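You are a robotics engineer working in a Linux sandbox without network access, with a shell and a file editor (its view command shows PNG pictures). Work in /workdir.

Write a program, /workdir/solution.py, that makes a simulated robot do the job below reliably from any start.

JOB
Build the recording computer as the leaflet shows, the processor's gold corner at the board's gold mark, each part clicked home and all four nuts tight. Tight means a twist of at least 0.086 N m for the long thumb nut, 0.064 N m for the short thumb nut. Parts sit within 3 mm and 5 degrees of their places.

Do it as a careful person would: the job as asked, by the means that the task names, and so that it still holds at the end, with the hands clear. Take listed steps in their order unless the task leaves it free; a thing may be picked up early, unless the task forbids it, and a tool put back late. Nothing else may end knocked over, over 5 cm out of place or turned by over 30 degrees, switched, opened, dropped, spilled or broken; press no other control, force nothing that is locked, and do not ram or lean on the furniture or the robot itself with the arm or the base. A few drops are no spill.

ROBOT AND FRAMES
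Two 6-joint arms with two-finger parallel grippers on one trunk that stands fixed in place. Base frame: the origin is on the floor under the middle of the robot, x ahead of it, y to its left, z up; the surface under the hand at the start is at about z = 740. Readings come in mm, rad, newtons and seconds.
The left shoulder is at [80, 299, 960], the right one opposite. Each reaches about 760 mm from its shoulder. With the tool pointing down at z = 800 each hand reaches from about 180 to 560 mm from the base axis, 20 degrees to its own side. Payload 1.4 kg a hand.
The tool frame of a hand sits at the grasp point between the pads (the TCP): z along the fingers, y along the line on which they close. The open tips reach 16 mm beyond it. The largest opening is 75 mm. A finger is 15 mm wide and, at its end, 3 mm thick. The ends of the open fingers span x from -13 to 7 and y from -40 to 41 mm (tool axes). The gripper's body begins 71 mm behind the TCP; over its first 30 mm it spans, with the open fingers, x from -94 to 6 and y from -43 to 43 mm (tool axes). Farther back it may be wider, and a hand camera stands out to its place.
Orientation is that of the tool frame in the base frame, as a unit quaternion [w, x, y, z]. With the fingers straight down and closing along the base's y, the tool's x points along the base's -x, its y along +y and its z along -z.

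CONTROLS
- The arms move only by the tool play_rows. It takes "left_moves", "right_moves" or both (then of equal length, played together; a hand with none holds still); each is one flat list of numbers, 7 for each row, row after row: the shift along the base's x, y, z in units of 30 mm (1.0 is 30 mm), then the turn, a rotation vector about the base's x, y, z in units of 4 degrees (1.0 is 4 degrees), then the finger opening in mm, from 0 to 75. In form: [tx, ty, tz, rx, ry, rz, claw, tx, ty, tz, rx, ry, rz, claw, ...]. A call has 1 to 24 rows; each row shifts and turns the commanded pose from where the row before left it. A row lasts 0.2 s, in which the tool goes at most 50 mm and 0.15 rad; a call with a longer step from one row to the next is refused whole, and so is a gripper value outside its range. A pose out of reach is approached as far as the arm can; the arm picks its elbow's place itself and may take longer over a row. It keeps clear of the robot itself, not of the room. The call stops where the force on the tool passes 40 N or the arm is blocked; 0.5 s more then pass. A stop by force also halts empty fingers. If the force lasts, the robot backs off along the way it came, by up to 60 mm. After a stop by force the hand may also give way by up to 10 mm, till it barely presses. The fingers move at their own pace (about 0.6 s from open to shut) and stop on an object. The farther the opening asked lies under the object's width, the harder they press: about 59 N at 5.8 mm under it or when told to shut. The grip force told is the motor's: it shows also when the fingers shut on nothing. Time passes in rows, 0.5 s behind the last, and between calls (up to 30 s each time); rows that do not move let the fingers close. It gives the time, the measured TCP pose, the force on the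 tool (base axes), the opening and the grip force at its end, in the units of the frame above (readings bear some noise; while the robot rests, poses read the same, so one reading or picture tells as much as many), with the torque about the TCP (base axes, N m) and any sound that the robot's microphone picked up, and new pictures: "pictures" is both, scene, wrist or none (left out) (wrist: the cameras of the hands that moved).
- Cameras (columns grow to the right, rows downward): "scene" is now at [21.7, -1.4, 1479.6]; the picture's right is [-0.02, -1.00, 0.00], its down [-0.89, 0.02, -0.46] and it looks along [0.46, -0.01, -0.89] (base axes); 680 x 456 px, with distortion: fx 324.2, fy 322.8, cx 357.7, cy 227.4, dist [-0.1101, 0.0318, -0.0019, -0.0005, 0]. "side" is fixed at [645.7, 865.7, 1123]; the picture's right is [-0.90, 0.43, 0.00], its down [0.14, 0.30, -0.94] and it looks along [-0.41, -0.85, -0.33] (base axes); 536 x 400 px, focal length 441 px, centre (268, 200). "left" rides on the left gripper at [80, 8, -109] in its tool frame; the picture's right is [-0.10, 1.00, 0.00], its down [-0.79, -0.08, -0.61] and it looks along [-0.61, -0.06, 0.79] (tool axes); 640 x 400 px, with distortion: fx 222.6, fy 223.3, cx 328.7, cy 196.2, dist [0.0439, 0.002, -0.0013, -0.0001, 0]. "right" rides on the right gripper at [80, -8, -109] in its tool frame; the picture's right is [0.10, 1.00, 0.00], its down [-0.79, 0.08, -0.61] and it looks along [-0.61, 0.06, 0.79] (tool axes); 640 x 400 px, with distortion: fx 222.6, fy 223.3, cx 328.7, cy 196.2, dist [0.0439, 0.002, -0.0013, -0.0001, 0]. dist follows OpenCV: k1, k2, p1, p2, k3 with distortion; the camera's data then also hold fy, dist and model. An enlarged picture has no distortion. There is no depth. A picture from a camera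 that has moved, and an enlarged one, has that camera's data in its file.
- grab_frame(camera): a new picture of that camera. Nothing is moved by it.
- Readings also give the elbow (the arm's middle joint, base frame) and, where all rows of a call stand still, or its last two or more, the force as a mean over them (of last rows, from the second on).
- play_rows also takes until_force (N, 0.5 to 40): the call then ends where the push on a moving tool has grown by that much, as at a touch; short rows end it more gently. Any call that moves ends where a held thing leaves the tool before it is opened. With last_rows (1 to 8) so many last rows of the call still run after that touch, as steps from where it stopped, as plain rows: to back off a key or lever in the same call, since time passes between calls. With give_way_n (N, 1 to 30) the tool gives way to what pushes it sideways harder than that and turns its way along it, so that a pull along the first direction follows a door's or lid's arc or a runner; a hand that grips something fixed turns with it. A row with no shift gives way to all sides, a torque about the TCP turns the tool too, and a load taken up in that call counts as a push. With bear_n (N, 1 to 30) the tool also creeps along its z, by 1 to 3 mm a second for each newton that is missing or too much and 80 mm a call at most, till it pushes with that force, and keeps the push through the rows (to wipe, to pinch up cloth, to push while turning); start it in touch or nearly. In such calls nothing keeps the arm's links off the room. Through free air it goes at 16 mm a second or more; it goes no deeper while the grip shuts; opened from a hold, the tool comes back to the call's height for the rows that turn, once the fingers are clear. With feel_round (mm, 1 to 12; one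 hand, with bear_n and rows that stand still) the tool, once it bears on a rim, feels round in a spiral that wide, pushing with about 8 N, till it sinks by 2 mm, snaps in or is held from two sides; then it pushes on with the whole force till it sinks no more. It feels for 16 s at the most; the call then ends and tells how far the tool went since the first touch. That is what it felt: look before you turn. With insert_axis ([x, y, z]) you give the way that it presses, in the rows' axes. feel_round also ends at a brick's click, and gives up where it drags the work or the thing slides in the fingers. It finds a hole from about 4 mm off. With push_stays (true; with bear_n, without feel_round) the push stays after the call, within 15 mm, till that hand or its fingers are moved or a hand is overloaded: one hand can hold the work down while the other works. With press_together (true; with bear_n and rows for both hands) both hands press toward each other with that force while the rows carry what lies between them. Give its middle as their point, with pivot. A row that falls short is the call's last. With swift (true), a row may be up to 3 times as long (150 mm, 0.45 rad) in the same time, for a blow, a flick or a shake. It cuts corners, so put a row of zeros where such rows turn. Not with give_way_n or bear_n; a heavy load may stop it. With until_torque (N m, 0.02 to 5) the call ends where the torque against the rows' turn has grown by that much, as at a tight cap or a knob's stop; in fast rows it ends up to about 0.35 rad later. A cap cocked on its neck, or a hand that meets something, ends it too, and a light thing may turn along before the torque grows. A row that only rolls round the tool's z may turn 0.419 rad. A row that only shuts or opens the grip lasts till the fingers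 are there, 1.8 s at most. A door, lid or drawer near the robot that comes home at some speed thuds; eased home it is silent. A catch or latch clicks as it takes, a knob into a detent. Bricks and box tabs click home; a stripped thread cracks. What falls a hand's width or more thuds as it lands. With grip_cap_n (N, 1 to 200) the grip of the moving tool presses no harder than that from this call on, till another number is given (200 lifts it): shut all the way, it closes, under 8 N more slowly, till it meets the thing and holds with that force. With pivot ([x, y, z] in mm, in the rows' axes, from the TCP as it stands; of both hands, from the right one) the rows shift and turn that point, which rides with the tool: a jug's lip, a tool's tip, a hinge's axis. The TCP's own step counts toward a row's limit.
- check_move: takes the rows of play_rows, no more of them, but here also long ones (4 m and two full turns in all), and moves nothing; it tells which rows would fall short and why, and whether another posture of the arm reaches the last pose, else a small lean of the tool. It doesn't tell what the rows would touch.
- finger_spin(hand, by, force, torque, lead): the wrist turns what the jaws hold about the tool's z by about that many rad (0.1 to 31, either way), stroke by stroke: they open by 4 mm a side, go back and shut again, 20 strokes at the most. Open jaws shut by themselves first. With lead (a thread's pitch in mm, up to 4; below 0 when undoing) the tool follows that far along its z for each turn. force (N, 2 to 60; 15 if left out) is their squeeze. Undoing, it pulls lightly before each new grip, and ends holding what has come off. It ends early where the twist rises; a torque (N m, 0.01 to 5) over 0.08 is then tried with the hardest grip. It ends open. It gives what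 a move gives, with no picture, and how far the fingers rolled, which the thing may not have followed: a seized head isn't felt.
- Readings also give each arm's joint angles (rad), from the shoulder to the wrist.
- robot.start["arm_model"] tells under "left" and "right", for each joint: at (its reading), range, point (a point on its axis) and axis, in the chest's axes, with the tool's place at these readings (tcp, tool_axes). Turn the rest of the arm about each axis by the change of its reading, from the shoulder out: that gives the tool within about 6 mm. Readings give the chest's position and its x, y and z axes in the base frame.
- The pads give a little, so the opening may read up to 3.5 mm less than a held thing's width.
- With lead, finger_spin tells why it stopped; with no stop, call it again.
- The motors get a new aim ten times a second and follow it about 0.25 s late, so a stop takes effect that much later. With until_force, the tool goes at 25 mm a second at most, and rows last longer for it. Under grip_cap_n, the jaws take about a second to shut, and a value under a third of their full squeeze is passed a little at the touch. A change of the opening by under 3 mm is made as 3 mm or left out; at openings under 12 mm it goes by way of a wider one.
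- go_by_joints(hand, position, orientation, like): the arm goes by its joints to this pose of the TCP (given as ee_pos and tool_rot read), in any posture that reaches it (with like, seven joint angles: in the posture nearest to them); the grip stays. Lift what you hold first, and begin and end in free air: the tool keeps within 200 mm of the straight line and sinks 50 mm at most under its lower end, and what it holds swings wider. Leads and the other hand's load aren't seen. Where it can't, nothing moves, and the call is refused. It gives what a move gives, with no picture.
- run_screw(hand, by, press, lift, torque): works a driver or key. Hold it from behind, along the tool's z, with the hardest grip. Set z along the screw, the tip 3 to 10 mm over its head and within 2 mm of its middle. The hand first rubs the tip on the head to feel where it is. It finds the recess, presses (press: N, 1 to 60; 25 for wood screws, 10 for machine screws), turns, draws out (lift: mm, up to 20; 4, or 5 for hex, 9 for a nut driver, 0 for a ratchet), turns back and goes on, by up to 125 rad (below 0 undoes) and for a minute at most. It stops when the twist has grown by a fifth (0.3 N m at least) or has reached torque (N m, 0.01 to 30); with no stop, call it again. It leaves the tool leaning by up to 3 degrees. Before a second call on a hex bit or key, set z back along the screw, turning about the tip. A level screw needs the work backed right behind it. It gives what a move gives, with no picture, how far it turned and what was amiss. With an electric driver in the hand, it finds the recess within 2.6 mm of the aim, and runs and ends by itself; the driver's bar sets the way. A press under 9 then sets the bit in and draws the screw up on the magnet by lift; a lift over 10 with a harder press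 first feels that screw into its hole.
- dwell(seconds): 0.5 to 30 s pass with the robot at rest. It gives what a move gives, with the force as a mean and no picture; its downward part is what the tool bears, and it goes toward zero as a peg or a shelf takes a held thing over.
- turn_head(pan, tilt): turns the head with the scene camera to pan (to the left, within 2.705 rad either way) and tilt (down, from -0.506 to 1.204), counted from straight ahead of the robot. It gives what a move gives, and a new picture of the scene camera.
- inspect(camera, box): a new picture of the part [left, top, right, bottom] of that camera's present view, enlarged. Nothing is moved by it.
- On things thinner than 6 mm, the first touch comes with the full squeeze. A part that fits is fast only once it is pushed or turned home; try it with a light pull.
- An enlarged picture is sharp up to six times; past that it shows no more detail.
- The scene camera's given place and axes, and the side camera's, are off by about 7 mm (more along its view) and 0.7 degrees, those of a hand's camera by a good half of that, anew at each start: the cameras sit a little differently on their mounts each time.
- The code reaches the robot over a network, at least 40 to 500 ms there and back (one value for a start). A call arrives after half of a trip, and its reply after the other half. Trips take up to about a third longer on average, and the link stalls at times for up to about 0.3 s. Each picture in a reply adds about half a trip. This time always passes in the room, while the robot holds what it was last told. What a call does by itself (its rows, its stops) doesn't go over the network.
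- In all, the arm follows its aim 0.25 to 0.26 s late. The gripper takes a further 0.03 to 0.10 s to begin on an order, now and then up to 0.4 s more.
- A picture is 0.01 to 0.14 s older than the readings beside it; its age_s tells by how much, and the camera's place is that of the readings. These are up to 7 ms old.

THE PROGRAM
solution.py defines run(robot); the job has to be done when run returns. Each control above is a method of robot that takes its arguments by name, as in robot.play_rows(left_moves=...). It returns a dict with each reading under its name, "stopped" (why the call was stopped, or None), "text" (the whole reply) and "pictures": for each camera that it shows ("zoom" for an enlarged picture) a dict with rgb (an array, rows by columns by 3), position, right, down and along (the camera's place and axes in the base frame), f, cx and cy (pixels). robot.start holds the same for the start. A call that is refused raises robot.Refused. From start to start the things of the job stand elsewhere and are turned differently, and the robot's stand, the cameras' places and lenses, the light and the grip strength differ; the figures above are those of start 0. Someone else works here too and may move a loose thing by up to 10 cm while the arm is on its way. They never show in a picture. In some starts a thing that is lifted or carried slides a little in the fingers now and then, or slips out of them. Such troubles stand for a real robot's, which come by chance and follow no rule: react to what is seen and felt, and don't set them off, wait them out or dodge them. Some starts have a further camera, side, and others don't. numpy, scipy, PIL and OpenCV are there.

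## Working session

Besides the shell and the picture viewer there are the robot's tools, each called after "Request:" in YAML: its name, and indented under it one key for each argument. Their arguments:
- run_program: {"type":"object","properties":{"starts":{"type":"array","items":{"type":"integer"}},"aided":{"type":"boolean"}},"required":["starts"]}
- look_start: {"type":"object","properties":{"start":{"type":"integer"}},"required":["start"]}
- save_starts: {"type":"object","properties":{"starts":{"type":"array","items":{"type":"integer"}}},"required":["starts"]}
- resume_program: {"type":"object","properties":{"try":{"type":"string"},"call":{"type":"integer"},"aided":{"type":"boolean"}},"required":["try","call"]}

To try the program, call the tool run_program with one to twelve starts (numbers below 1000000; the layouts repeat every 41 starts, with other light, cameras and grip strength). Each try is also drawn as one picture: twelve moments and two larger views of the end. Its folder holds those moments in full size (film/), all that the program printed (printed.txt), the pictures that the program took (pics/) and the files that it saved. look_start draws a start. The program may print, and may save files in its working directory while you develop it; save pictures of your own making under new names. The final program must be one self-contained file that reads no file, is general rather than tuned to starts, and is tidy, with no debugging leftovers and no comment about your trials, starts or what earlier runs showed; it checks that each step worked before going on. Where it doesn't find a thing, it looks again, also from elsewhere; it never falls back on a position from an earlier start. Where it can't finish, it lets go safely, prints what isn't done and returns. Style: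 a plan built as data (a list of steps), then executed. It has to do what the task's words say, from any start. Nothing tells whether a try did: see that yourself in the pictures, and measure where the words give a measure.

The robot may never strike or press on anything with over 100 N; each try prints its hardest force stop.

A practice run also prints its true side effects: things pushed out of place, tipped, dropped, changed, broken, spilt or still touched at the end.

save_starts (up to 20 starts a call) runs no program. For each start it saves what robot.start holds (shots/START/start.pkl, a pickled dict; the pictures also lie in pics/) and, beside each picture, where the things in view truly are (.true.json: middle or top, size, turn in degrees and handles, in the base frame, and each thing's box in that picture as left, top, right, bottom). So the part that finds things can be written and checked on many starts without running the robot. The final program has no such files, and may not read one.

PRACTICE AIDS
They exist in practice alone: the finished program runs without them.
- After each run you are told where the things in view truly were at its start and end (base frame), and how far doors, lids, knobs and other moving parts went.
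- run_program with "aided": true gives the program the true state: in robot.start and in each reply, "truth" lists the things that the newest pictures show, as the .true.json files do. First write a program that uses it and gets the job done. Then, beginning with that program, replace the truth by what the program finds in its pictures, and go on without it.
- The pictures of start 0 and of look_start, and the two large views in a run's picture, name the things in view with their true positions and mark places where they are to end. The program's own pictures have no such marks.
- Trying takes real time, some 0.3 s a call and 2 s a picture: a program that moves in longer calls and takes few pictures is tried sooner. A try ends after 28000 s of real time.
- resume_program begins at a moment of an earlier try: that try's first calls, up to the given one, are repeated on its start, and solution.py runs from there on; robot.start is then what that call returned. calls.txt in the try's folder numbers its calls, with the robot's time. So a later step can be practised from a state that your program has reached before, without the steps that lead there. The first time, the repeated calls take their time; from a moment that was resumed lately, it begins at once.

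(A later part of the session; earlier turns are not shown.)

```bash
cd /workdir; cat src/g_planning.py
```

```text
from f_bench import *

HOVER = 30.0        # mm between a grasp and the pose from which it is approached
CLEAR = 12.0        # mm by which a part has to be lifted to be clear of its rack or pin
ROOMY = 30.0        # mm that a travelling hand keeps from all things
TRUNK_GAP = 4.0
SURROUNDINGS = [(TABLE_TOP, np.eye(4)), (TRUNK, np.eye(4))]
MEETING_PLACES = np.array([axes(*R.T, place) for place in ((360, 0, 960), (430, 0, 940))
                           for R in Rotation.random(1500, random_state=0).as_matrix()])


# ---------------------------------------------------------------- planning who takes a part how

def opening_for(grasp, gap=4.0):
    return min(75.0, grasp.width + 2 * gap)


def free_spots(bench, thing):
    """Places with room for a thing, well within what surely is table."""
    grid = np.array(list(itertools.product(np.arange(220, 600, 20), np.arange(-460, 461, 20), [TABLE + 8])))
    free = np.min([(apply(inv(T), grid) @ planes[:, :3].T + planes[:, 3]).max(1)
                   for shape, T in bench.bodies(thing) for planes, _, _ in shape.solids], 0)
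    good = bench.on_table(grid, 10)
    good &= free > min(thing.kind.shape.ball()[1] + 18, 0.8 * free[good].max())
    chosen = set()
    for aim in ((330, -330), (330, 330), (260, 0), (300, -150), (300, 150), (420, -250), (420, 250), (430, -400)):
        fault = norm(grid[good, :2] - aim, axis=1) - 2 * np.minimum(free[good], 90)
        chosen |= {tuple(grid[good][fault.argmin(), :2])} if good.any() else set()
    return sorted(chosen)


def viewpoint(bench, point, *but):
    """An arm and a pose from which its camera sees a point, or the things there, from close by; None if there is none."""
    options = [(arm, downward(yaw, tilt, point) @ shift(50, 0, -back), tilt + back / 400) for arm in bench.rig.arms
               for yaw in rad(np.arange(0, 360, 30)) for tilt in (0, 0.35, 0.7) for back in (125, 175)]
    options = [(fault - 3 * min(arm.calibration.room(T), 0.3), arm, T) for arm, T, fault in options if arm.calibration.room(T) > 0.08]
    obstacles, screens = bench.bodies() + SURROUNDINGS, SURROUNDINGS[1:] + (bench.bodies(*but) if but else [])
    return next(((arm, T) for _, arm, T in sorted(options, key=lambda option: option[0])
                 if clearance(arm.bodies(T, 75), obstacles, 25) > 20
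                 and not hidden(screens, (T @ arm.mount)[:3, 3], np.array([point if but else point - 25 * X]))[0]), None)


@dataclass(eq=False)
class Stance:
    """An arm with a grasp on a part that is in some place."""
    arm: Arm
    grasp: Grasp
    place: np.ndarray           # the part's pose
    likeness: np.ndarray        # the turn of the part in which the grasp is meant
    cost: float = 0.0
    in_air: bool = False
    lean: float = 0.0           # rad by which the tool leans across the part, until that is drawn out of its rack
    slant: float = 0.0          # by how much the way up bends away from the trunk, once the part is clear of its rest

    @property
    def square(self):
        """The tool's pose without the lean."""
        return self.place @ self.likeness @ self.grasp.pose

    @property
    def tool(self):
        return self.square @ about((0, 0, 12), turn(X * self.lean)) if self.lean else self.square

    @property
    def way(self):
        """The direction from which the tool comes and in which it goes."""
        return -self.tool[:3, 2] if self.in_air else Z

    def away(self, mm):
        return shift(*mm * self.way + self.slant * max(mm - CLEAR, 0) * X)

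    def trunk_gap(self, top):
        return min(self.arm.trunk_gap(self.away(mm) @ self.tool) for mm in (0, CLEAR, 2 * CLEAR, top))

    def lift(self, kind):
        return min(lift_for(self.tool, (kind.shape, self.place), self.way), HOVER if self.in_air else 3 * HOVER)


class Planner:
    """Finds stances that bring a part to its seat: take, put, and in between set down and take again, or hand over."""

    def __init__(self, bench, thing, seat, rise, spoiled=(), least=1.0):
        self.bench = bench
        self.thing = thing
        self.kind = thing.kind
        self.rise = rise
        self.spoiled = spoiled
        self.least = least          # the gap (mm) that the fingers have to keep
        self.obstacles = SURROUNDINGS + [other.body for other in bench.things if other is not thing and not (
            other.kind is PIN_BOARD and clearance([thing.body], [other.body], 0) < -4)]
        self.holds = list(itertools.product(bench.rig.arms, self.kind.grasps))
        self.places = {"start": thing.pose[None], "seat": seat[None], "air": MEETING_PLACES, "table": self.spots()}
        self.costs = functools.cache(self.costs)
        self.checked = functools.cache(self.checked)
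        self.tipped = functools.cache(self.tipped)
        self.link = functools.cache(self.link)

    def spots(self):
        """Poses in which the part may be set down."""
        rests = [rest for rest in self.kind.rests if rest.height == 0 and self.kind not in (MEMORY, DRIVE)
                 and (self.kind.folds == 0 or rest.down[2] < -0.99 or self.kind in (GRAPHICS, SOUND) and not rest.rare)]
        poses = [shift(*spot) @ self.kind.resting(rest, yaw) for spot in free_spots(self.bench, self.thing) for rest in rests
                 for yaw in rad(np.arange(0, 360 / ((self.kind.folds or 360) if abs(rest.down[2]) > 0.99 else 1), 30))]
        others = self.obstacles[len(SURROUNDINGS):]
        return np.array([T for T in poses if clearance([(self.kind.shape, T)], others, 12) > 10]).reshape(-1, 4, 4)

    def costs(self, hold, where):
        """What a hold costs in each place and likeness, going by reach and tilt alone."""
        arm, grasp = hold
        tools = self.places[where][:, None] @ (self.kind.likenesses[:1 if where == "air" else None] @ grasp.pose)
        room = arm.calibration.room(tools)
        if where == "air":
            room = np.minimum(room, arm.calibration.room(tools @ shift(z=-1.5 * HOVER)))
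            cost = 3 * np.maximum(0.5 - room, 0) + np.maximum(tools[..., 2, 2], 0)
        else:
            room = np.minimum(room, arm.calibration.room(shift(z=HOVER + self.rise * (where == "seat")) @ tools) + 0.02)
            tilt = np.arccos(np.clip(-tools[..., 2, 2], -1, 1))
            cost = 5 * np.maximum(0.2 - room, 0) + (0.7 if where != "seat" else 2.0 if self.kind.folds else 5.0) * tilt ** 2
            cost += 3 * abs(tools[..., 2, 1]) * (self.kind.folds == 0)
            low = (tools[..., 2, :3] @ np.vstack(PALM.corners).T).min(-1) + tools[..., 2, 3]
            room = np.where((tilt > 1.6) | (low < TABLE + 6), 0, room)
        return np.where(room > 0.04, cost, np.inf)

    def tightness(self, stance, rise=0.0, grace=0.0):
        """What the tight spots of a stance cost; infinite if the hand would keep less than the least gap."""
        gap, least, top = np.inf, self.least - grace, max(HOVER + rise, stance.lift(self.kind) + 0.4 * HOVER)
        trunk = stance.trunk_gap(top)
        if trunk < TRUNK_GAP + 1.2 * (least - 1) or stance.arm.calibration.room(stance.away(top) @ stance.tool) < 0.01 - grace / 50:
            return np.inf
        for mm in (0, 0.5 * HOVER, top):
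            bodies = stance.arm.bodies(stance.away(mm) @ stance.tool, opening_for(stance.grasp, 3))
            gap = min(gap, clearance(bodies[:2], self.obstacles, 5) + (0.8 if mm == 0 else 0))
            gap = min(gap, (clearance(bodies[2:], self.obstacles, 10) - 1.5) / 1.7) if gap >= least else gap
            if gap < least or stance.in_air and clearance(bodies + [(self.kind.shape, stance.place)], self.obstacles, 30) < 30:
                return np.inf
        return 1.5 / max(gap, 1) - 0.3 + 2 * max(1 - gap, 0) + (3 if rise else 0.7) * (1 - trunk / 30) ** 2

    def opening(self, stance):
        """The opening that leaves the fingers about as much room inside as outside."""
        gaps = {gap: clearance(finger_bodies(stance.tool, opening_for(stance.grasp, gap)), self.obstacles, 6) for gap in (7, 5.5, 4)}
        return opening_for(stance.grasp, next(gap for gap in gaps if gaps[gap] > min(gap - 2, gaps[4] - 0.3)))

    def blindness(self, stance):
        """What it costs that other things hide the part from the hand's camera."""
        wire = self.kind.shape.wire
        points = apply(stance.place, wire[np.linspace(0, len(wire) - 1, 60).astype(int)])
        points = points[points[:, 2] >= np.median(points[:, 2]) - 1]
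        eye = (stance.away(0.7 * HOVER) @ stance.tool @ stance.arm.mount)[:3, 3]
        return 12 * max(hidden(self.obstacles[1:], eye, points).mean() - 0.3, 0) ** 2 / 0.49

    def checked(self, hold, where, place, likeness):
        """The stance with all its costs, or None if it would touch something."""
        stance = Stance(*hold, self.places[where][place], self.kind.likenesses[likeness], in_air=where == "air")
        if where == "start" and self.kind is SOUND and self.thing.rest is SOUND.rests[0] and apply(hold[1].pose, 16 * Z)[2] > 51:
            while abs(stance.lean) < 0.2 and stance.arm.trunk_gap(stance.tool) < TRUNK_GAP + 2:
                stance.lean += 0.08 * np.sign(stance.square[0, 1])
        if where == "start" and stance.trunk_gap(1.4 * HOVER) < 20:
            stance.slant = 0.8
        stance.cost = self.costs(hold, where)[place, likeness] + self.tightness(stance, self.rise * (where == "seat"))
        stance.cost += 15 * abs(stance.lean)
        stance.cost += self.blindness(stance) if where in ("start", "table") and stance.cost < np.inf else 0
        stance.cost += sum(3.0 for arm, T in self.spoiled if arm is stance.arm and max(apart(T, stance.tool)) < 12)
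        return stance if stance.cost < np.inf else None

    def ends(self, where, holds):
        """The best stance of each hold at the start or the seat, cheapest first."""
        best = []
        for hold in holds:
            costs, stances = self.costs(hold, where)[0], []
            for likeness in np.argsort(costs)[:np.isfinite(costs).sum()]:
                if all(stance.cost > costs[likeness] + 0.1 for stance in stances):
                    stances += filter(None, [self.checked(hold, where, 0, likeness)])
            best += sorted(stances, key=lambda stance: stance.cost)[:1]
        return sorted(best, key=lambda stance: stance.cost + stance.grasp.cost)

    def set_down(self, giver, taker):
        """Stances in which one hold sets the part down and another takes it."""
        costs = [self.costs(hold, "table") for hold in (giver, taker)]
        total = costs[0].min(1, initial=np.inf) + costs[1].min(1, initial=np.inf)
        for place in np.argsort(total)[:min(8, np.isfinite(total).sum())]:
            pair = [next(filter(None, (self.checked(hold, "table", place, likeness)
                                       for likeness in np.argsort(cost[place])[:4] if cost[place, likeness] < np.inf)), None)
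                    for hold, cost in zip((giver, taker), costs)]
            if all(pair):
                return 2.0 + pair[0].cost + pair[1].cost, pair

    def tipped(self, hold):
        """A short nut may be let go tipped a little, and falls into its rest; so a hold may pass for these."""
        arm, grasp = hold
        turns = [about((0, 0, 12), turn(Y * rad(angle))) for angle in (-15, 15) if self.kind is SHORT_NUT]
        return [(arm, Grasp(grasp.pose @ T, grasp.width, grasp.cost)) for T in turns]

    def hand_over(self, giver, taker):
        """Stances in which one hand passes the part to the other."""
        options = []
        for likeness in self.kind.likenesses[::1 if self.kind.folds else 3]:
            hold = taker[0], Grasp(likeness @ taker[1].pose, taker[1].width, 0)
            hands = [hand_bodies(grasp.pose, opening_for(grasp, 6)) for _, grasp in (giver, hold)]
            gap = clearance([hands[0][2]], hands[1], 32) / 4
            gap = min(gap, clearance([hands[1][2]], hands[0][:2], 32) / 4) if gap > 3 else gap
            gap = min(gap, clearance(hands[0][:2], hands[1][:2], 8)) if gap > 3 else gap
            if gap > 3:
                total = (self.costs(giver, "air") + self.costs(hold, "air"))[:, 0]
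                for place in np.argsort(total)[:min(3, np.isfinite(total).sum())]:
                    pair = [self.checked(one, "air", place, 0) for one in (giver, hold)]
                    if all(pair) and clearance(*(s.arm.bodies(s.tool, 20)[2:] for s in pair), 20) > 12:
                        pair[1] = Stance(*taker, pair[1].place, likeness, pair[1].cost, True)
                        options.append((2.5 + 8 / gap + pair[0].cost + pair[1].cost, pair))
                        break
        return min(options, key=lambda option: option[0], default=None)

    def link(self, giver, taker):
        """The cheapest way, and its cost, for the part to pass from one hold to another."""
        options = [self.set_down(giver, taker)]
        options += [] if options[0] else [self.set_down(hold, taker) for hold in self.tipped(giver)]
        options += [self.hand_over(giver, taker)] if giver[0] is not taker[0] and self.kind is not SHORT_NUT else []
        return min(filter(None, options), key=lambda option: option[0], default=None)

    def route(self, holder=None):
        """The cost and the stances, in pairs for taking the part and for putting it; no stances if there is no way."""
        if holder:
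            hold = holder, Grasp(inv(holder.hold), holder.grasped[2] + 1, 0)
            firsts, lasts = [Stance(*hold, self.thing.pose, np.eye(4))], self.ends("seat", self.holds + [hold])
        else:
            firsts, lasts = self.ends("start", self.holds), self.ends("seat", self.holds)
        pairs = [(a.cost + a.grasp.cost + b.cost + 2 * b.grasp.cost, a, b) for a in firsts for b in lasts]
        pairs.sort(key=lambda entry: entry[0])
        cost, best = min(((cost, [a, b]) for cost, a, b in pairs if (a.arm, a.grasp) == (b.arm, b.grasp)),
                         key=lambda entry: entry[0], default=(np.inf, None))
        for count, (ends, a, b) in enumerate(pairs):
            if ends + 2.5 > cost or count > (300 if best else 1500):
                break
            link = self.link((a.arm, a.grasp), (b.arm, b.grasp))
            if link and ends + link[0] < cost:
                cost, best = ends + link[0], [a, *link[1], b]
        order = np.random.default_rng(0).random(len(self.holds)) + [grasp.cost for _, grasp in self.holds]
        for (ends, a, b), k in itertools.product(pairs[:1] + pairs[1:60:12], np.argsort(order)):
            if ends + 7 > cost:
                break
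            one = self.link((a.arm, a.grasp), self.holds[k])
            two = one and ends + one[0] + 3 < cost and self.link(self.holds[k], (b.arm, b.grasp))
            if two and ends + one[0] + two[0] < cost:
                cost, best = ends + one[0] + two[0], [a, *one[1], *two[1], b]
        return cost, best

    def stroke(self):
        """The stance from which a seated nut is best turned clockwise, and through what angle; None if there is none."""
        def longest(good):
            runs = [next(n for n in range(15) if n == 14 or not good((first - n) % 24)) for first in range(24)]
            return max(runs), int(np.argmax(runs))

        def roomy(hold):
            return hold[0].calibration.room(self.places["seat"] @ self.kind.likenesses @ hold[1].pose) > 0.1

        def worth(hold, run):
            return run - 3 * self.costs(hold, "seat")[0].min() - 10 * hold[1].cost - 5 * any(
                arm is hold[0] for arm, _ in self.spoiled)

        free = {hold: roomy(hold) & np.isfinite(self.costs(hold, "seat")[0]) for hold in self.holds}
        bounds = {hold: longest(lambda k: free[hold][k])[0] for hold in self.holds}
        best = -np.inf, None
        for hold in sorted((hold for hold in bounds if bounds[hold] > 2), key=lambda hold: -worth(hold, bounds[hold])):
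            if worth(hold, bounds[hold]) > best[0]:
                run, first = longest(lambda k: free[hold][k] and self.checked(hold, "seat", 0, k))
                if run > 2 and worth(hold, run) > best[0]:
                    best = worth(hold, run), (self.checked(hold, "seat", 0, first), rad(15) * (run - 1))
        return best[1]


# ---------------------------------------------------------------- planning the way of an arm

def find_way(arm, target, obstacles):
    """Joint angles along a way to the target that keeps more clear of all things the farther it is from its ends."""
    calibration, rng = arm.calibration, np.random.default_rng(0)
    first, last = calibration.q, calibration.joints(target)

    @functools.cache
    def place_and_gap(*q):
        T = calibration.true_pose(q=np.array(q))
        movers = arm.bodies(T) + ([(arm.held.kind.shape, T @ arm.hold)] if arm.held else [])
        gap = min(clearance(movers, obstacles + SURROUNDINGS[1:], ROOMY), 0.4 * clearance(movers, SURROUNDINGS[:1], ROOMY / 0.4))
        reckoned = clearance(hand_bodies(tool_pose(arm.side, np.array(q)), 75), SURROUNDINGS[1:], ROOMY / 2)
        return T[:3, 3], min(gap, 2 * reckoned, 3 * fold(arm.side, np.array(q), T))

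    def clear(q, roomy, rate):
        place, gap = place_and_gap(*q)
        ends = [place_and_gap(*end) for end in (first, last)]
        return gap >= min(roomy, *(min(0.7 * room, room) - 0.5 + rate * norm((place - end) * (1, 1, 0.15)) for end, room in ends))

    def stretch(a, b):
        count = max(1, math.ceil((abs(b - a) @ (450, 450, 350, 250, 200, 120)) / 45))
        return [a + (b - a) * k / count for k in range(1, count + 1)]

    def slowed(way):
        """The way with more steps where it is narrow."""
        counts = [1 + int(min(place_and_gap(*a)[1], place_and_gap(*b)[1]) < 16) for a, b in zip(way, way[1:])]
        return [a + (b - a) * (k + 1) / count for a, b, count in zip(way, way[1:], counts) for k in range(count)]

    backed = [T for end in (arm.pose, target) for mm in (40, 90, 150) for T in (shift(z=mm) @ end, end @ shift(z=-mm))]
    backed = [calibration.joints(T) for T in backed if calibration.room(T) > 0.02]
    for width, *need in ((0, ROOMY, 0.2), (0.2, ROOMY, 0.2), (0, 20, 0.1), (0.35, 20, 0.1), (0.2, 12, 0.05), (0.5, 12, 0.05), (0.3, 8, 0)):
        candidates = backed + [first + (last - first) * rng.random() + width * (rng.normal(size=6) - (0, 1, 0, 0, 0, 0))
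                               for _ in range(30 if width else 0)]
        nodes = [first, last] + [q for q in candidates if room_of(q) > 0.02 and tool_pose(arm.side, q)[0, 3] > 150 and clear(q, *need)]
        lengths = norm((np.array(nodes)[:, None] - nodes) * (3, 3, 2, 1, 1, 0.5), axis=2) + 0.2
        for _ in range(100):
            total, after = dijkstra(lengths, indices=1, return_predecessors=True)
            if np.isinf(total[0]):
                break
            chain = [0]
            while chain[-1] != 1:
                chain.append(after[chain[-1]])
            legs = list(zip(chain, chain[1:]))
            blocked = next(((a, b) for a, b in legs if not all(clear(q, *need) for q in stretch(nodes[a], nodes[b])[:-1])), None)
            if not blocked:
                return slowed([first] + [q for a, b in legs for q in stretch(nodes[a], nodes[b])])
            lengths[blocked] = lengths[blocked[::-1]] = np.inf
    raise Trouble(f"there is no clear way for the {arm.hand} arm")
```

```bash
cd /workdir; cat src/f_bench.py
```

```text
from e_arm import *

HEAD = {"pan": 0.03, "tilt": 1.08}
WIDE_VIEWS = [80, 0, 560, 300], [0, 0, 640, 400]
SEEN = 0.45         # the share of its edges that has to be found for a thing to count as seen


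# ---------------------------------------------------------------- what is known of the table

class Bench:
    """The things on the table and the looks by which they are kept track of. The head's camera sets the world's axes."""

    def __init__(self, rig, kinds):
        self.rig = rig
        self.kinds = kinds
        self.things = []
        self.lost = []              # things that have fallen or have gone from their places
        self.ghosts = []            # bodies that a close look showed not to be there
        self.head = self.frame = self.home = self.rim = self.earlier = self.table_chart = self.board_chart = None

    def bodies(self, *but):
        return [thing.body for thing in self.things if thing not in but]

    def missing(self):
        return list((Counter(self.kinds) - Counter(thing.kind for thing in self.things)).elements())

    def on_table(self, points, margin):
        """Which points lie among the things that stood on the table, and so surely over it."""
        return (points[:, :2] @ self.rim[:, :2].T + self.rim[:, 2]).max(1) < -margin

    def move_frame(self, pose):
        self.frame.pose = self.board_chart.frame = flat(*pose[:2, 3], yaw_of(pose))
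        for thing in self.things:
            if thing.seat is not None:
                thing.pose = self.frame.pose @ thing.seat

    def holder(self):
        return next((arm for arm in self.rig.arms if arm.held), None)

    def screens(self):
        """What of the robot itself may stand in the way of the head's camera."""
        return [body for arm in self.rig.arms for body in arm.screens()] + [(TRUNK, np.eye(4))]

    def head_view(self, points):
        """An enlarged picture of these points by the head's camera."""
        shot = self.rig.inspect("scene", self.rig.lenses["scene"].box(apply(inv(self.head), points), 2))
        return Picture(shot["rgb"], shot["f"], (shot["cx"], shot["cy"]), self.head, self.screens())

    def follow_frame(self):
        """Makes sure that the frame lies where it did, or follows it if it has slid."""
        frame = self.frame
        pose, share, _ = fit(FRAME.shape, frame.pose, [self.head_view(frame.surround(0))], self.bodies(frame),
                             spread((0.01, 0.01, 2), (5, 5, 0.02)), (6, 3, 1.5, 1))
        LOG("  frame %.2f" % share, ST(frame.pose, pose))
        if share < 0.6 * SEEN:
            raise Astray("the frame has moved")
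        if np.dot(apart(pose, frame.pose), (1, 2.5)) > 0.7:
            self.move_frame(pose)

    def panorama(self):
        """The whole table at the head camera's sharpest."""
        lens = self.rig.lenses["scene"]
        grid = np.array(list(itertools.product(np.arange(150, 781, 30), np.arange(-660, 721, 30), (TABLE, TABLE + 60))))
        pixels = lens.pixels(apply(inv(self.head), grid))
        pixels = pixels[((pixels > 0) & (pixels < lens.size)).all(1)]
        width, height = (math.ceil(v / 6) for v in lens.size)
        tiles = []
        for top in range(int(pixels[:, 1].min()), int(pixels[:, 1].max()) - 8, height - 6):
            columns = pixels[(pixels[:, 1] >= top) & (pixels[:, 1] < top + height), 0]
            count = math.ceil((np.ptp(columns) - 8) / (width - 8))
            for left in np.linspace(columns.min(), columns.max() - width, count).astype(int).tolist():
                shot = self.rig.inspect("scene", [left, top, left + width, top + height])
                tiles.append(Picture(shot["rgb"], shot["f"], (shot["cx"], shot["cy"]), self.head))
        whole = mosaic(tiles)
        whole.screens = self.screens()
        return whole

    def first_view(self):
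        """Turns the head to the table, finds the frame and levels the world's axes by it."""
        self.head = camera_pose(self.rig.call("turn_head", **HEAD)["pictures"]["scene"])
        self.rig.call("dwell", seconds=2)
        picture = self.panorama()
        found = Finder(picture, []).find(FRAME)
        if not found:
            raise Trouble("the frame is not to be seen")
        self.frame = Thing(FRAME, flat(*found.pose[:2, 3], yaw_of(found.pose)), Rest(-Z, 8.6, 0.1, 0.2))
        self.head = picture.pose = self.frame.pose @ inv(found.pose) @ self.head
        self.home = self.frame.pose[0, 3]
        self.board_chart = Chart([picture], self.frame.pose, pm(122), pm(122), BOARD_TOP, 0.5, 16)
        return picture

    def later_view(self):
        """Looks again, and finds the frame again."""
        picture = self.panorama()
        found = Finder(picture, []).near(FRAME, self.frame.middle, 200, [self.frame.rest])
        if found and found.score > 0.35:
            self.move_frame(found.pose)
        return picture

    def survey(self):
        """Finds all loose things with the head's camera, anew where they are not as they were, and charts the table."""
        picture = self.later_view() if self.frame else self.first_view()
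        DUMP("survey", picture, self.things, self.lost, self.ghosts, self.frame, self.kinds, self.earlier and self.earlier.rgb)  # dev
        held = [arm.held for arm in self.rig.arms]
        former = [thing for thing in self.things[1:] if thing.seat is None and thing not in held]
        self.things = [self.frame] + [thing for thing in self.things[1:] if thing not in former]
        finder = Finder(picture, self.bodies(), self.ghosts)
        x = max(self.frame.pose[0, 3] + 280, 640)
        foot = finder.find(LEAFLET_FOOT, [np.array([x, 0, TABLE])], 220, 0.3)
        self.things += [Thing(LEAFLET, foot.pose if foot else flat(x - 40, 0, 0), LEAFLET.rests[0]), finder.brink(self.frame)]
        parts = [thing for thing in former if thing.kind in self.kinds]
        kept = [thing for thing in parts if hidden(picture.screens, picture.eye, thing.surround(0)).mean() > 0.4
                or finder.confirms(thing, parts)]
        self.lost += [thing for thing in parts if thing not in kept]
        self.things += kept
        if self.earlier:
            racks = [thing.body for thing in former if thing.kind.shape in FLOORS]
            self.find_strays(StrayFinder(picture, self.bodies() + racks, self.ghosts, self.earlier))
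        self.earlier = self.earlier or finder.view
        finder.bodies = self.bodies()
        self.things += finder.parts(self.missing())
        self.things += finder.furniture(self.frame, [thing for thing in self.things if thing.seat is None and thing not in held], former)
        self.lost = [thing for thing in self.lost if thing.kind in self.missing()]
        if self.rim is None:
            feet = [thing.middle for thing in self.things if thing.kind is not BRINK]
            self.rim = ConvexHull(np.vstack(feet + [apply(self.frame.pose, FRAME.shape.corners[0] * 0.9)])[:, :2]).equations
        self.table_chart = Chart([picture], np.eye(4), (130, 860), (-700, 760), TABLE, 1.0, 36)
        self.table_chart.forget(picture, self.bodies() + picture.screens)
        LOG("survey", [(t.kind.name, round(t.score, 2)) for t in self.things if 0 < t.score < 0.6], "missing", [k.name for k in self.missing()])
        SHOT(picture.cut(np.array([[160, -560, 740], [160, 600, 740], [760, 620, 740], [760, -550, 740]]), 1.0), self.bodies(), "survey")

    def find_strays(self, finder, reach=np.inf):
        """Looks for the missing parts, each round the place where it was lost."""
        for kind in self.missing():
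            lost = next((thing for thing in self.lost[::-1] if thing.kind is kind), None)
            found = lost and finder.stray(kind, lost.spot, reach)
            if found:
                self.things.append(found)
                self.lost.remove(lost)

    def strike_off(self, thing):
        self.things.remove(thing)
        self.lost.append(thing)

    def look(self, arm):
        """A picture by a hand's camera; it also tells the arm where it truly is."""
        pictures, doubt = functools.cache(lambda k: arm.picture(WIDE_VIEWS[k])), arm.doubt
        for reach, k in itertools.product(sorted({float(np.clip(3 * doubt, 5, 40)), 40.0}), (0, 1)):
            picture = pictures(k)
            picture.pose = arm.pose @ arm.mount
            count, cover = locate(picture, [self.table_chart, self.board_chart], self.bodies(), reach, 4, 15)
            before = arm.pose  # dev
            placed = count >= (25 if reach > 12 else 10) and arm.calibration.observe(
                arm.mount, picture.pose, 2 * cover + np.linalg.inv(spread(0.04, 0.15)))
            LOG("  look", arm.hand, round(doubt, 1), round(reach), "full" * k, count, placed, ST(before, arm.pose))
            if placed:
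                break
        arm.update()
        picture = pictures(0)
        picture.pose, picture.screens = arm.pose @ arm.mount, finger_bodies(arm.pose, arm.width)
        return picture

    def sight(self, arm, thing, mm, others=()):
        """Fits a resting thing, known to about so many mm, to a close-up and other pictures; True if it is there."""
        picture = arm.close_up(thing.surround(2 * mm + 4))
        rests = [rest for rest in thing.kind.rests if thing.kind.folds == 0 and (rest.down == thing.rest.down).all()]
        tries, blur = [], np.linalg.inv(spread(0.1 * arm.doubt, 0.6 * arm.doubt))
        for rest in rests if thing.rest in rests else [thing.rest]:
            other = replace(thing, pose=thing.raised(rest.height - thing.rest.height), rest=rest)
            prior = np.linalg.inv(np.linalg.inv(other.slack(np.degrees(mm / thing.kind.shape.ball()[1]), mm)) + blur)
            guess = other.settled() if rest.mm < 2 else other.unearthed()
            pose, share = recognise([picture, *others], thing.kind.shape, guess, self.bodies(thing), prior)
            tries.append((share - 0.04 * apart(guess, pose)[0] / mm, share, pose, rest))
        _, share, pose, rest = max(tries, key=lambda entry: entry[0])
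        pose = pose @ turn(Z * -yaw_of(inv(thing.pose) @ pose) * (thing.kind.folds == 0))
        LOG("  sight", thing.kind.name, [(round(t[0], 2), round(t[1], 2)) for t in tries], rest.height, ST(thing.pose, pose))
        for one in (picture, *others): SHOT(one, [(thing.kind.shape, pose)], "sight")  # dev
        if share > SEEN:
            thing.pose, thing.rest, thing.eye, thing.score = pose, rest, picture.eye, 1.0
        return share > SEEN

    def sight_held(self, arm, giver, guess, mm):
        """The pose of the thing in the giver's hand, as the other arm sees it."""
        thing = giver.held
        picture = arm.close_up(thing.surround(2 * mm + 4, guess))
        picture.screens += hand_bodies(guess @ inv(giver.hold), giver.width)
        pose, share = recognise([picture], thing.kind.shape, guess, [], spread_in(arm.pose @ shift(z=30), guess, 0.4 * mm, mm))
        LOG("  sight held %.2f" % share, ST(guess, pose))
        SHOT(picture, [(thing.kind.shape, pose)], "air")
        if share < SEEN:
            raise Trouble(f"the {thing.kind.name} is not to be made out in the other hand")
        return pose

    def seek(self, picture, thing):
        """Looks for a thing round its last place; it is struck off if it is not found."""
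        finder = Finder(picture, self.bodies(thing))
        found = finder.find(thing.kind, [finder.behind(thing.middle)], 45, 0.55)
        if not found or thing.rest.rare:
            found = best_of([found, StrayFinder(picture, self.bodies(thing), ()).stray(thing.kind, thing.middle, 70)], 0.48)
        DUMP("seek", picture, self.things, thing)  # dev
        LOG("  seek", thing.kind.name, found and (round(found.score, 2), ST(thing.pose, found.pose)))
        SHOT(picture, [(found or thing).body], "seek")
        if found:
            self.things[self.things.index(thing)] = found
        else:
            self.ghosts.append(thing.body)
            self.strike_off(thing)
        return found

    def check_hold(self, arm, pictures):
        """Fits the held thing to pictures, as it was taken or as it may have slipped."""
        thing, tool = arm.held, arm.pose
        shape, others = thing.kind.shape, self.bodies(thing)
        taken, doubt, width = arm.grasped
        guess = tool @ taken

        def slack(degrees, mm):
            return spread_in(tool @ shift(z=10), guess, (0.4, degrees, 0.4), (mm, 0.25, mm))

        pose, share, _ = fit(shape, thing.pose, pictures, others, slack(doubt, 0.7 + doubt / 2), (2, 1.2, 0.7), guess)
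        slipped, better = recognise(pictures, shape, guess, others, slack(4, 3))
        if better < 1.2 * SEEN:
            slipped, better = max((slipped, better), recognise(pictures, shape, guess, others, slack(12, 7)), key=lambda entry: entry[1])
        pads = inv(pose) @ tool @ shift(z=10)
        margin = min(0.03 + np.dot(apart(pose @ pads, slipped @ pads), (0.018, 0.006)), 0.15)
        LOG("  hold %.2f %.2f" % (share, better), ST(taken, inv(tool) @ pose), ST(taken, inv(tool) @ slipped), "SLIP" if better > share + margin else "")
        if better > share + margin:
            pose, share, arm.grasped = slipped, better, (inv(tool) @ slipped, 1.0, width)
        arm.hold = inv(tool) @ pose
        arm.update()
        for picture in pictures: SHOT(picture, [thing.body, self.frame.body], "hold")  # dev
        if share < 0.7 * SEEN:
            raise Unseen(f"the {thing.kind.name} is not to be made out in the hand")

    def views(self, arm, points):
        """Close-ups of a spot on the frame by the hand and the head, and the frame's pose as that hand sees it."""
        wide, close, head = self.look(arm), arm.close_up(points), self.head_view(points)
        pose, share, _ = fit(FRAME.shape, self.frame.pose, [wide, close], self.bodies(self.frame),
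                             spread((0.1, 0.1, 0.5), (1, 1, 0.3)), (2, 1, 0.6))
        LOG("  views %.2f" % share, ST(self.frame.pose, pose))
        if share < 0.6 * SEEN:
            raise Astray("the frame has moved")
        head.pose = pose @ inv(self.frame.pose) @ self.head
        return [close, head], pose

    def measure(self, arm, thing, seat, degrees, mm):
        """The pose, relative to its seat, of a part that has been let go on the frame; None if it is not there."""
        pictures, frame = self.views(arm, thing.surround(10))
        guess = frame @ inv(self.frame.pose) @ thing.pose
        pose, share = recognise(pictures, thing.kind.shape, guess, self.bodies(thing), spread(degrees, mm))
        LOG("  measure %.2f" % share, ST(frame @ seat, pose))
        for picture in pictures: SHOT(picture, [(thing.kind.shape, pose)], "measure")  # dev
        return inv(frame @ seat) @ pose if share > 0.8 * SEEN else None
```

```bash
cd /workdir; sed -n 95,314p src/b_models.py
```

```text
# ---------------------------------------------------------------- the parts; z = 0 is a part's lowest point

def processor_shape():
    shape = Shape(1.5).box(pm(20), pm(20), (0, 2), sides=0, foot=0.5).box(pm(19.1), pm(19.1), (2, 6.2), foot=0.3)
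    shape.line((-5.1, -19.1, 6.2), (-19.1, -5.1, 6.2), 3)
    shape.dots("gold", [(x - 17, y - 17, 6.2) for x in (0, 2, 4, 6) for y in (0, 2, 4, 6) if x + y < 8])
    return shape.paint("grey", (-5, 16), (-5, 16), 6.2)


def heat_sink_shape():
    shape = Shape().box(pm(60), pm(9), (4, 7), sides=0, foot=0.3).box(pm(28), pm(28), (7, 36.1), top=0.3)
    shape.box(pm(28), pm(28), (36.1, 41.1), foot=0).rect(pm(25.3), pm(25.3), 41.1).box(pm(18), pm(18), (0, 4), 0, 0, 0)
    for x in (-52, 52):
        shape.ring(x, 0, 7, 2.7).paint("grey", pm(4, 0.8 * x), pm(6), 7, 3)
    return shape.paint("grey", pm(23), pm(23), 41.1)


def fan_shape():
    shape = Shape().box(pm(25), pm(25), (0, 20)).ring(0, 0, 20, 23.4, 0.5)
    shape.dots("blue", [(r * np.cos(a), r * np.sin(a), 20) for r in (12, 16, 19) for a in np.arange(16) * PI / 8])
    return shape.dots("grey", [(x, y, 20) for x in (-22, 22) for y in (-22, 22)] + [(0, 0, 20)])


def chip_cooler_shape():
    shape = Shape(2.0).box(pm(18), pm(18), (5.4, 21)).box(pm(10), pm(10), (0, 5.4), 0, 0, 0)
    return shape.paint("purple", pm(16), pm(16), 21, 7)


def nut_shape(height, colour):
    shape = Shape(1.5).rod(0, 0, 10, (height - 12, height), 1, 0.5, 0.4).rod(0, 0, 5.5, (0, height - 12), 0, 0.4, 0.5)
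    shape.ring(0, 0, height, 2.25, 1.5).ring(0, 0, 0, 2.25, 1.5)
    around = [(np.cos(a), np.sin(a)) for a in np.arange(12) * PI / 6]
    rings = ((7, height), (4.5, height), (4, 0), (10, height - 6), (5.5, 0.5 * (height - 12)), (8, height - 12))
    return shape.dots(colour, [(r * c, r * s, z) for r, z in rings for c, s in around])


def memory_shape():
    shape = Shape(3.0).box(pm(3.3), pm(65.2), (6.8, 38.8)).box(pm(0.8), pm(66.7), (0, 6.8), 0, 0.3, 0.3)
    shape.rect(pm(2.4), pm(60), 39).paint("grey", 0, pm(56), 39, 12)
    for x, ys in itertools.product((-3.3, 3.3), ((-61, -25), (25, 61))):
        shape.paint("red", x, ys, (16, 35), 4)
    return shape


def card_shape(length, tongue):
    """A card; x = 0 at the hole in its tab, y = 0 in its board."""
    shape = Shape(3.0).box((-7.8, 14.5), pm(8), (62.2, 63), 2, 0, 0).ring(0, 0, 63, 3).box((14.1, 15), (-14, 6.2), (9, 63))
    return shape.box((15, length), pm(0.8), (9.4, 61.2), foot=0.7).box((33.9, tongue), pm(0.8), (1.1, 9.4), 0, 1, 1)


def graphics_shape():
    shape = card_shape(165, 118.7).box((43, 157), (-15.8, -0.8), (11, 58.5), 0.7, 0.7, 0.7)
    shape.paint("grey", (25, 158), 0.8, (15, 55), 7).paint("grey", (48, 152), -15.8, (15, 55), 7)
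    return shape.paint("grey", (48, 152), (-12, -4), 58.5)


def sound_shape():
    shape = card_shape(127.6, 55).box((55.1, 118.4), (-11.5, -0.8), (14, 56.4), 0.6, 0.6, 0.6)
    shape.box((15, 29), (-10.9, -0.8), (13, 54), 0.4, 0.4, 0.4)
    shape.paint("blue", (25, 122), 0.8, (15, 55), 7).paint("blue", (58, 114), -11.5, (18, 51), 6)
    return shape.paint("blue", (58, 114), (-9, -3), 56.4)


def drive_shape():
    shape = Shape(3.0).box(pm(3.5), pm(35), (0, 100), foot=0.5)
    shape.loop([(-3.55, y, z) for y, z in ((-27.6, 39.5), (27.6, 39.5), (27.6, 88.5), (-27.6, 88.5))])
    for y in (-1, 1):
        shape.paint("orange", -3.5, pm(1.5, 24.5 * y), (43, 85), 4).paint("grey", -3.5, 31.5 * y, (30, 95))
    return shape.paint("orange", -3.5, pm(22), (42, 45), 4).paint("grey", 0, pm(30), 100, 8)


# ---------------------------------------------------------------- what else stands on the table

def pin_board_shape():
    shape = Shape(4.0).box(pm(100), pm(22), (0, 10), foot=0.5)
    for x in (-75, -25, 25, 75):
        shape.rod(x, 0, 2, (10, 20), 0.2, 0, 0)
    return shape


def leaflet_shape(height):
    """The leaflet on its stand, up to a height."""
    lean = 0.27 * height
    shape = Shape(5.0).solid([(x, y, z) for y in pm(210) for x, z in ((0, 0), (lean, height), (2.2 * lean, 0))])
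    shape.line((-0.2, -210, 1), (-0.2, 210, 1))
    for y in pm(210):
        shape.line((-0.2, y, 1), (lean - 0.2, y, height), 3)
    return shape.paint("grey", 1.2, pm(204), 5, 40)


def brink_shape():
    """The drop before the table's near edge, as a slab just under the table's top."""
    shape = Shape(100.0)
    for y in range(-750, 750, 150):
        shape.box((-150, 0), (y, y + 150), (-2, -1), 0, 0, 0)
    return shape


# ---------------------------------------------------------------- kinds of things

@dataclass(eq=False)
class Rest:
    """A way to lie: the side that points down, the height of what bears it, and how far it may stray from both."""
    down: np.ndarray
    height: float = 0.0
    degrees: float = 0.5
    mm: float = 0.5
    rare: bool = False
    level: tuple = (0, 0, 0)    # an axis about which it cannot lean


@dataclass(eq=False)
class Grasp:
    pose: np.ndarray            # of the tool, in the part's frame
    width: float
    cost: float


def pinch(axis, width, points, cost=0.0, more_angles=()):
    """Grasps that close along an axis at one of the points, the best point first, with the fingers at any angle."""
    first = np.roll(axis, 1)
    for point, sign, angle in itertools.product(points, (1, -1), rad(np.r_[0:360:15, more_angles])):
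        way = apply(turn(axis * angle), first)
        pose = axes(np.cross(sign * axis, way), sign * axis, way, point) @ shift(-0.7, 0, -12)
        yield Grasp(pose, width, cost + norm(np.subtract(point, points[0])) / 40)


@dataclass(eq=False)
class Kind:
    name: str
    shape: Shape
    colour: str                 # what gives it away in a picture
    folds: int                  # how many turns about its z leave it the same; 0 if it is round
    rests: list
    pinches: list = ()
    plug: tuple = (0, 0, 0)     # where it meets resistance as it is pushed home

    def resting(self, rest, yaw):
        """Its pose in that rest, with its middle over the origin."""
        T = turn(Z * yaw) @ (turn(Y * PI) if rest.down[2] > 0.99 else swing(rest.down, -Z))
        x, y, _ = apply(T, self.shape.ball()[0])
        return shift(-x, -y, TABLE + rest.height - apply(T, self.shape.wire)[:, 2].min()) @ T

    def likenesses(self):
        """The turns that leave it the same."""
        return np.array([turn(Z * a) for a in np.linspace(0, 2 * PI, self.folds or 24, endpoint=False)])

    def leanings(self):
        """Rests all round, in which it may lean on something after a fall."""
        middle, wire = self.shape.ball()[0], self.shape.wire
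        sector = 2 * PI / (self.folds or 1000)
        downs = [np.array([np.sin(a) * np.cos(b), np.sin(a) * np.sin(b), np.cos(a)]) for a in rad(np.arange(7.5, 180, 15))
                 for b in np.linspace(0, sector, math.ceil(sector * np.sin(a) / rad(18)), endpoint=False)]
        heights = [((wire - middle) @ down).max() for down in downs]
        return [Rest(down, 0, 12, 8, True) for down, height in zip(downs, heights) if height < min(heights) + 25]

    def grasps(self):
        """Its grasps in which nothing but the pads touches it."""
        body = [(self.shape, np.eye(4))]
        return [grasp for entry in self.pinches for grasp in pinch(*entry)
                if clearance(finger_bodies(grasp.pose, grasp.width + 2), body, 1) > 0
                and clearance([(PALM, grasp.pose)], body, 6) > 5]


def block(name, length, width, height):
    return Kind(name, Shape(4.0).box(pm(length / 2), pm(width / 2), (0, height), foot=0.5), "", 2, [Rest(-Z)])


def tumbled(*downs):
    return [Rest(down, 0, 3, 3, True) for down in downs]


def nut_rests(side):
    return [Rest(down, height, degrees) for down, degrees in ((-Z, 0.5), (Z, 0.5), (side, 3)) for height in (0, 10)]


def upright(*heights):
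    return [(0, 0, z) for z in heights]


CARD_RESTS = [Rest(-Z, 9.1, 2, level=Y)] + [Rest(side * Y, 0, 6, 6) for side in (1, -1)] + [
    Rest(unit(side * Y + lean * Z), 3, 8, 6, True) for side in (1, -1) for lean in (0.3, -0.3)]

FRAME = Kind("frame", frame_shape(), "green", 1, [Rest(-Z, 8.6 + dz, 0.3, 15) for dz in (0, -14, 14)])
LEAFLET_FOOT = Kind("leaflet", leaflet_shape(60), "", 1, [Rest(-Z)])
LEAFLET = Kind("leaflet", leaflet_shape(320), "", 1, [Rest(-Z)])
BRINK = Kind("table's edge", brink_shape(), "", 1, [Rest(-Z)])
PIN_BOARD = Kind("pin board", pin_board_shape(), "", 2, [Rest(-Z)])
MEMORY_RACK = block("memory rack", 132, 151, 14)
CARD_RACK = block("card rack", 170, 122, 16)
STAND = block("stand", 140, 90, 18)
PROCESSOR = Kind("processor", processor_shape(), "gold", 1, [Rest(-Z, 26), Rest(-Z, rare=True)] + tumbled(Z),
                 [(axis, 40, upright(4.5, 6, 7.5, 0.8, -1.5)) for axis in (X, Y)])
HEAT_SINK = Kind("heat sink", heat_sink_shape(), "grey", 2, [Rest(-Z)] + tumbled(Z, Y),
                 [(axis, 56, upright(26, 33)) for axis in (X, Y)])
LONG_NUT = Kind("long nut", nut_shape(46, "grey"), "", 0, nut_rests(unit(X - 0.132 * Z)), [(Y, 20, upright(39))])
FAN = Kind("fan", fan_shape(), "blue", 4, [Rest(-Z)] + tumbled(X), [(X, 50, upright(12, 15, 6))])
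MEMORY = Kind("memory stick", memory_shape(), "red", 2, [Rest(-Z, 6.5, 3, level=X)] + tumbled(X),
              [(X, 6.6, [(0, y, z) for y in (0, 14, 35, 55) for z in (26, 32)]),
               (Z, 39, [(x, y, 19.5) for x in (1.8, -1.8) for y in (35, 0, -35)], 1)])
CHIP_COOLER = Kind("chip cooler", chip_cooler_shape(), "purple", 4, [Rest(-Z)] + tumbled(X), [(X, 36, upright(12, 15, 8))])
GRAPHICS = Kind("graphics card", graphics_shape(), "grey", 1, CARD_RESTS,
                [(Y, 16.6, [(x, -7.5, z) for x, z in ((76, 44), (60, 44), (95, 44), (120, 44), (145, 35))]),
                 (Z, 60.1, [(x, y, 31.1) for x in (90, 65, 112) for y in (0, -4)], 0.3),
                 (Z, 47.5, [(x, -9.5, 34.75) for x in (90, 65, 120)], 0.3)], (76, 0, 0))
SOUND = Kind("sound card", sound_shape(), "blue", 1, CARD_RESTS,
             [(Y, 12.3, [(x, -5.35, z) for x, z in ((64, 44), (80, 44), (105, 44), (64, 26), (105, 26))]),
              (Y, 1.6, [(42, 0, z) for z in (50, 56, 18)]),
              (Y, 1.6, [(x, 0, 61.4) for x in (50, 85, 115)], 1.2),
              (Z, 51.8, [(x, y, 35.3) for x in (70, 100) for y in (0, -4)], 0.3),
              (Z, 60.1, [(44, -1, 31.1)], 0.3),
              (Z, 42.4, [(x, -8.5, 35.2) for x in (70, 100)], 0.5)], (44, 0, 0))
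SHORT_NUT = Kind("short nut", nut_shape(17, "gold"), "gold", 0, nut_rests(X), [(Y, 20, upright(10, 12.5), 0, (37, 143, 217, 323))])
DRIVE = Kind("drive", drive_shape(), "orange", 1, [Rest(-Z, 5, 2, level=X)] + tumbled(X, -X),
             [(X, 7, [(0, 0, 80), (0, 0, 90), (0, 20, 80), (0, -20, 80), (0, 20, 50), (0, -20, 50), (0, 0, 20)]),
              (Y, 70, upright(80, 92, 62, 45), 1.0), (Y, 70, [(x, 0, z) for x in (1.6, -1.6) for z in (50, 30, 70)], 1.0)])
```

```bash
cd /workdir; python dev/tab.py 039 | cut -c1-220 | head -120; ls runs | tail -15
```

```text
2 sound card @781 <>  !786(cannot be brought to its place as ) <>  !790(cannot be brought to its place as ) <>  !794(cannot be brought to its place as ) <>  !798(cannot be brought to its place as ) FAILED
2 short nut 1 @800 <l15-l15>  !805(needs another grasp) <l30-l30> i
2 short nut 2 @937 <l30-l30>  !941(needs another grasp) <l30-l30> i
3 processor @61 <r15-r15> i !123(the processor sits askew) <l0-l0> i
3 fan @530 <r30-r30> iii*16 
3 short nut 2 @1099 <r34-r30-l30-l45-l0-l0> s !1170(is not as it was seen) <l30-l45-l0-l0>  !1199(needs another grasp) <l0-l0> i
20 fan @425 <r30-r30> ii*20 
20 short nut 2 @971 <l15-l15>  !975(needs another grasp) <l15-l15>  !978(needs another grasp) <l30-l30>  !981(needs another grasp) <r15-r15-l0-l0>  !1027(has left the hand) FAILED
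21 memory stick 3 @579 <l2-l0>  !595(has left the hand) <l7-la65-ra39-r30>  !636(the fingers met something beside t) <l7-la65-ra39-r30>  !641(is not as it was seen) <l15-la66-ra39-r30>  !675(is not as it was seen) FAILED
22 chip cooler @693 <r45-r45> siiiiiiii !928(the chip cooler does not go home) <r48-r49> si*20 
22 sound card @1027 <l25-la49-ra45-r15>  !1044(was not caught) <l10-la45-ra45-r15>  !1085(was not caught) <l40-la55-ra45-r15> i*12 
22 drive 1 @1528 <r30-r30>  !1553(the right arm did not get there) <r35-r30> i*16 
23 long nut 1 @313 <l0-l0>  !317(is not as it was seen) <r5-r60-r0-r0>  !357(the fingers met something beside t) <r3-r60-r0-r0>  !373(was not caught) <l20-l45-r0-r0>  !410(is not as it was seen) FAILED
23 fan @415 <r30-r30>  !419(the fan is not as it was seen) <r15-r15> ii*16 
23 memory stick 3 @669 <>  !674(cannot be brought to its place as ) <>  !678(cannot be brought to its place as ) <>  !682(cannot be brought to its place as ) <>  !686(cannot be brought to its place as ) FAILED
23 sound card @777 <l19-la36-ra79-r30>  !814(was not caught) <l8-l16-r45-ra69-la66-l30>  !862(needs another grasp) <l42-la72-ra34-r15>  !879(was not caught) <l4-la52-ra58-ra45-la69-l0> isi*9 
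23 short nut 2 @1010 <r0-r0>  !1016(needs another grasp) <r0-r0> si !1301(the nut is not between the fingers) 
24 long nut 1 @140 <l0-l0> ii
24 long nut 2 @303 <r0-r0>  !308(is not as it was seen) <>  !326(cannot be brought to its place as ) <>  !326(cannot be brought to its place as ) <>  !326(cannot be brought to its place as ) FAILED
24 memory stick 3 @371 <l4-l0> ii*12 
24 chip cooler @572 <r30-r30> ii*9 
24 short nut 2 @742 <r0-r0-l15-l15>  !748(is not as it was seen) <l30-l30>  !771(needs another grasp) <l30-l30> i
24 short nut 1 @892 <r0-r0-l15-l15> ii
25 long nut 1 @309 <r15-r7-l52-l30>  !314(is not as it was seen) <>  !346(cannot be brought to its place as ) <r35-r38-l52-l30>  !351(the right arm did not get there) <r35-r38-l52-l30>  !355(the right arm did not get the
26 memory stick 2 @491 <l15-l15> sii*12 
26 drive 1 @1165 <>  !1171(the drive cannot be brought to its) <>  !1175(the drive cannot be brought to its) <>  !1179(the drive cannot be brought to its) <>  !1183(the drive cannot be brought to its) FAILED
27 graphics card @663 <l4-la76-ra74-r15> s !686(is not to be made out in the other) <l63-la65-ra74-r15>  !692(is not to be made out in the other) <l65-la65-ra59-r0>  !698(is not to be made out in the other) <l65-la65-ra8
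27 sound card @707  !708(wrong part) <l15-l15> iiiiiiii !986(does not go home) <l23-l16> iiiiiiii !1214(does not go home) <l24-l16> iiisiiiii !1452(does not go home) FAILED
27 short nut 1 @1465 <>  !1470(cannot be brought to its place as ) <>  !1474(cannot be brought to its place as ) <>  !1478(cannot be brought to its place as ) <r34-r30-r45-r45>  !1482(is not as it was seen) FAILED
28 processor @87 <>  !94(the processor is not as it was see) <r0-r0> i
28 chip cooler @757 <r15-r15>  !763(the chip cooler is not as it was s) <l30-l30> i*20 
28 short nut 1 @924 <r15-r15>  !938(has left the hand) <r46-r30-r15-r15> i
28 short nut 2 @1123  !1126(no short nut was in sight) <r32-r45-r15-r15>  !1132(the right arm did not get there) <r32-r45-r15-r15>  !1136(the right arm did not get there) <r32-r45-r15-r15>  !1140(the right arm did not ge
29 fan @427 <r30-r30> ii*16 
29 short nut 1 @806 <r0-r0-l0-l0> ii
29 short nut 2 @977 <r31-r30-l45-l45>  !981(is not as it was seen) <r30-r30-l0-l0>  !1011(needs another grasp) <l0-l0> i
035_start9
036_start19
037_start0
039_start2
039_start20
039_start21
039_start22
039_start23
039_start24
039_start25
039_start26
039_start27
039_start28
039_start29
039_start3
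```

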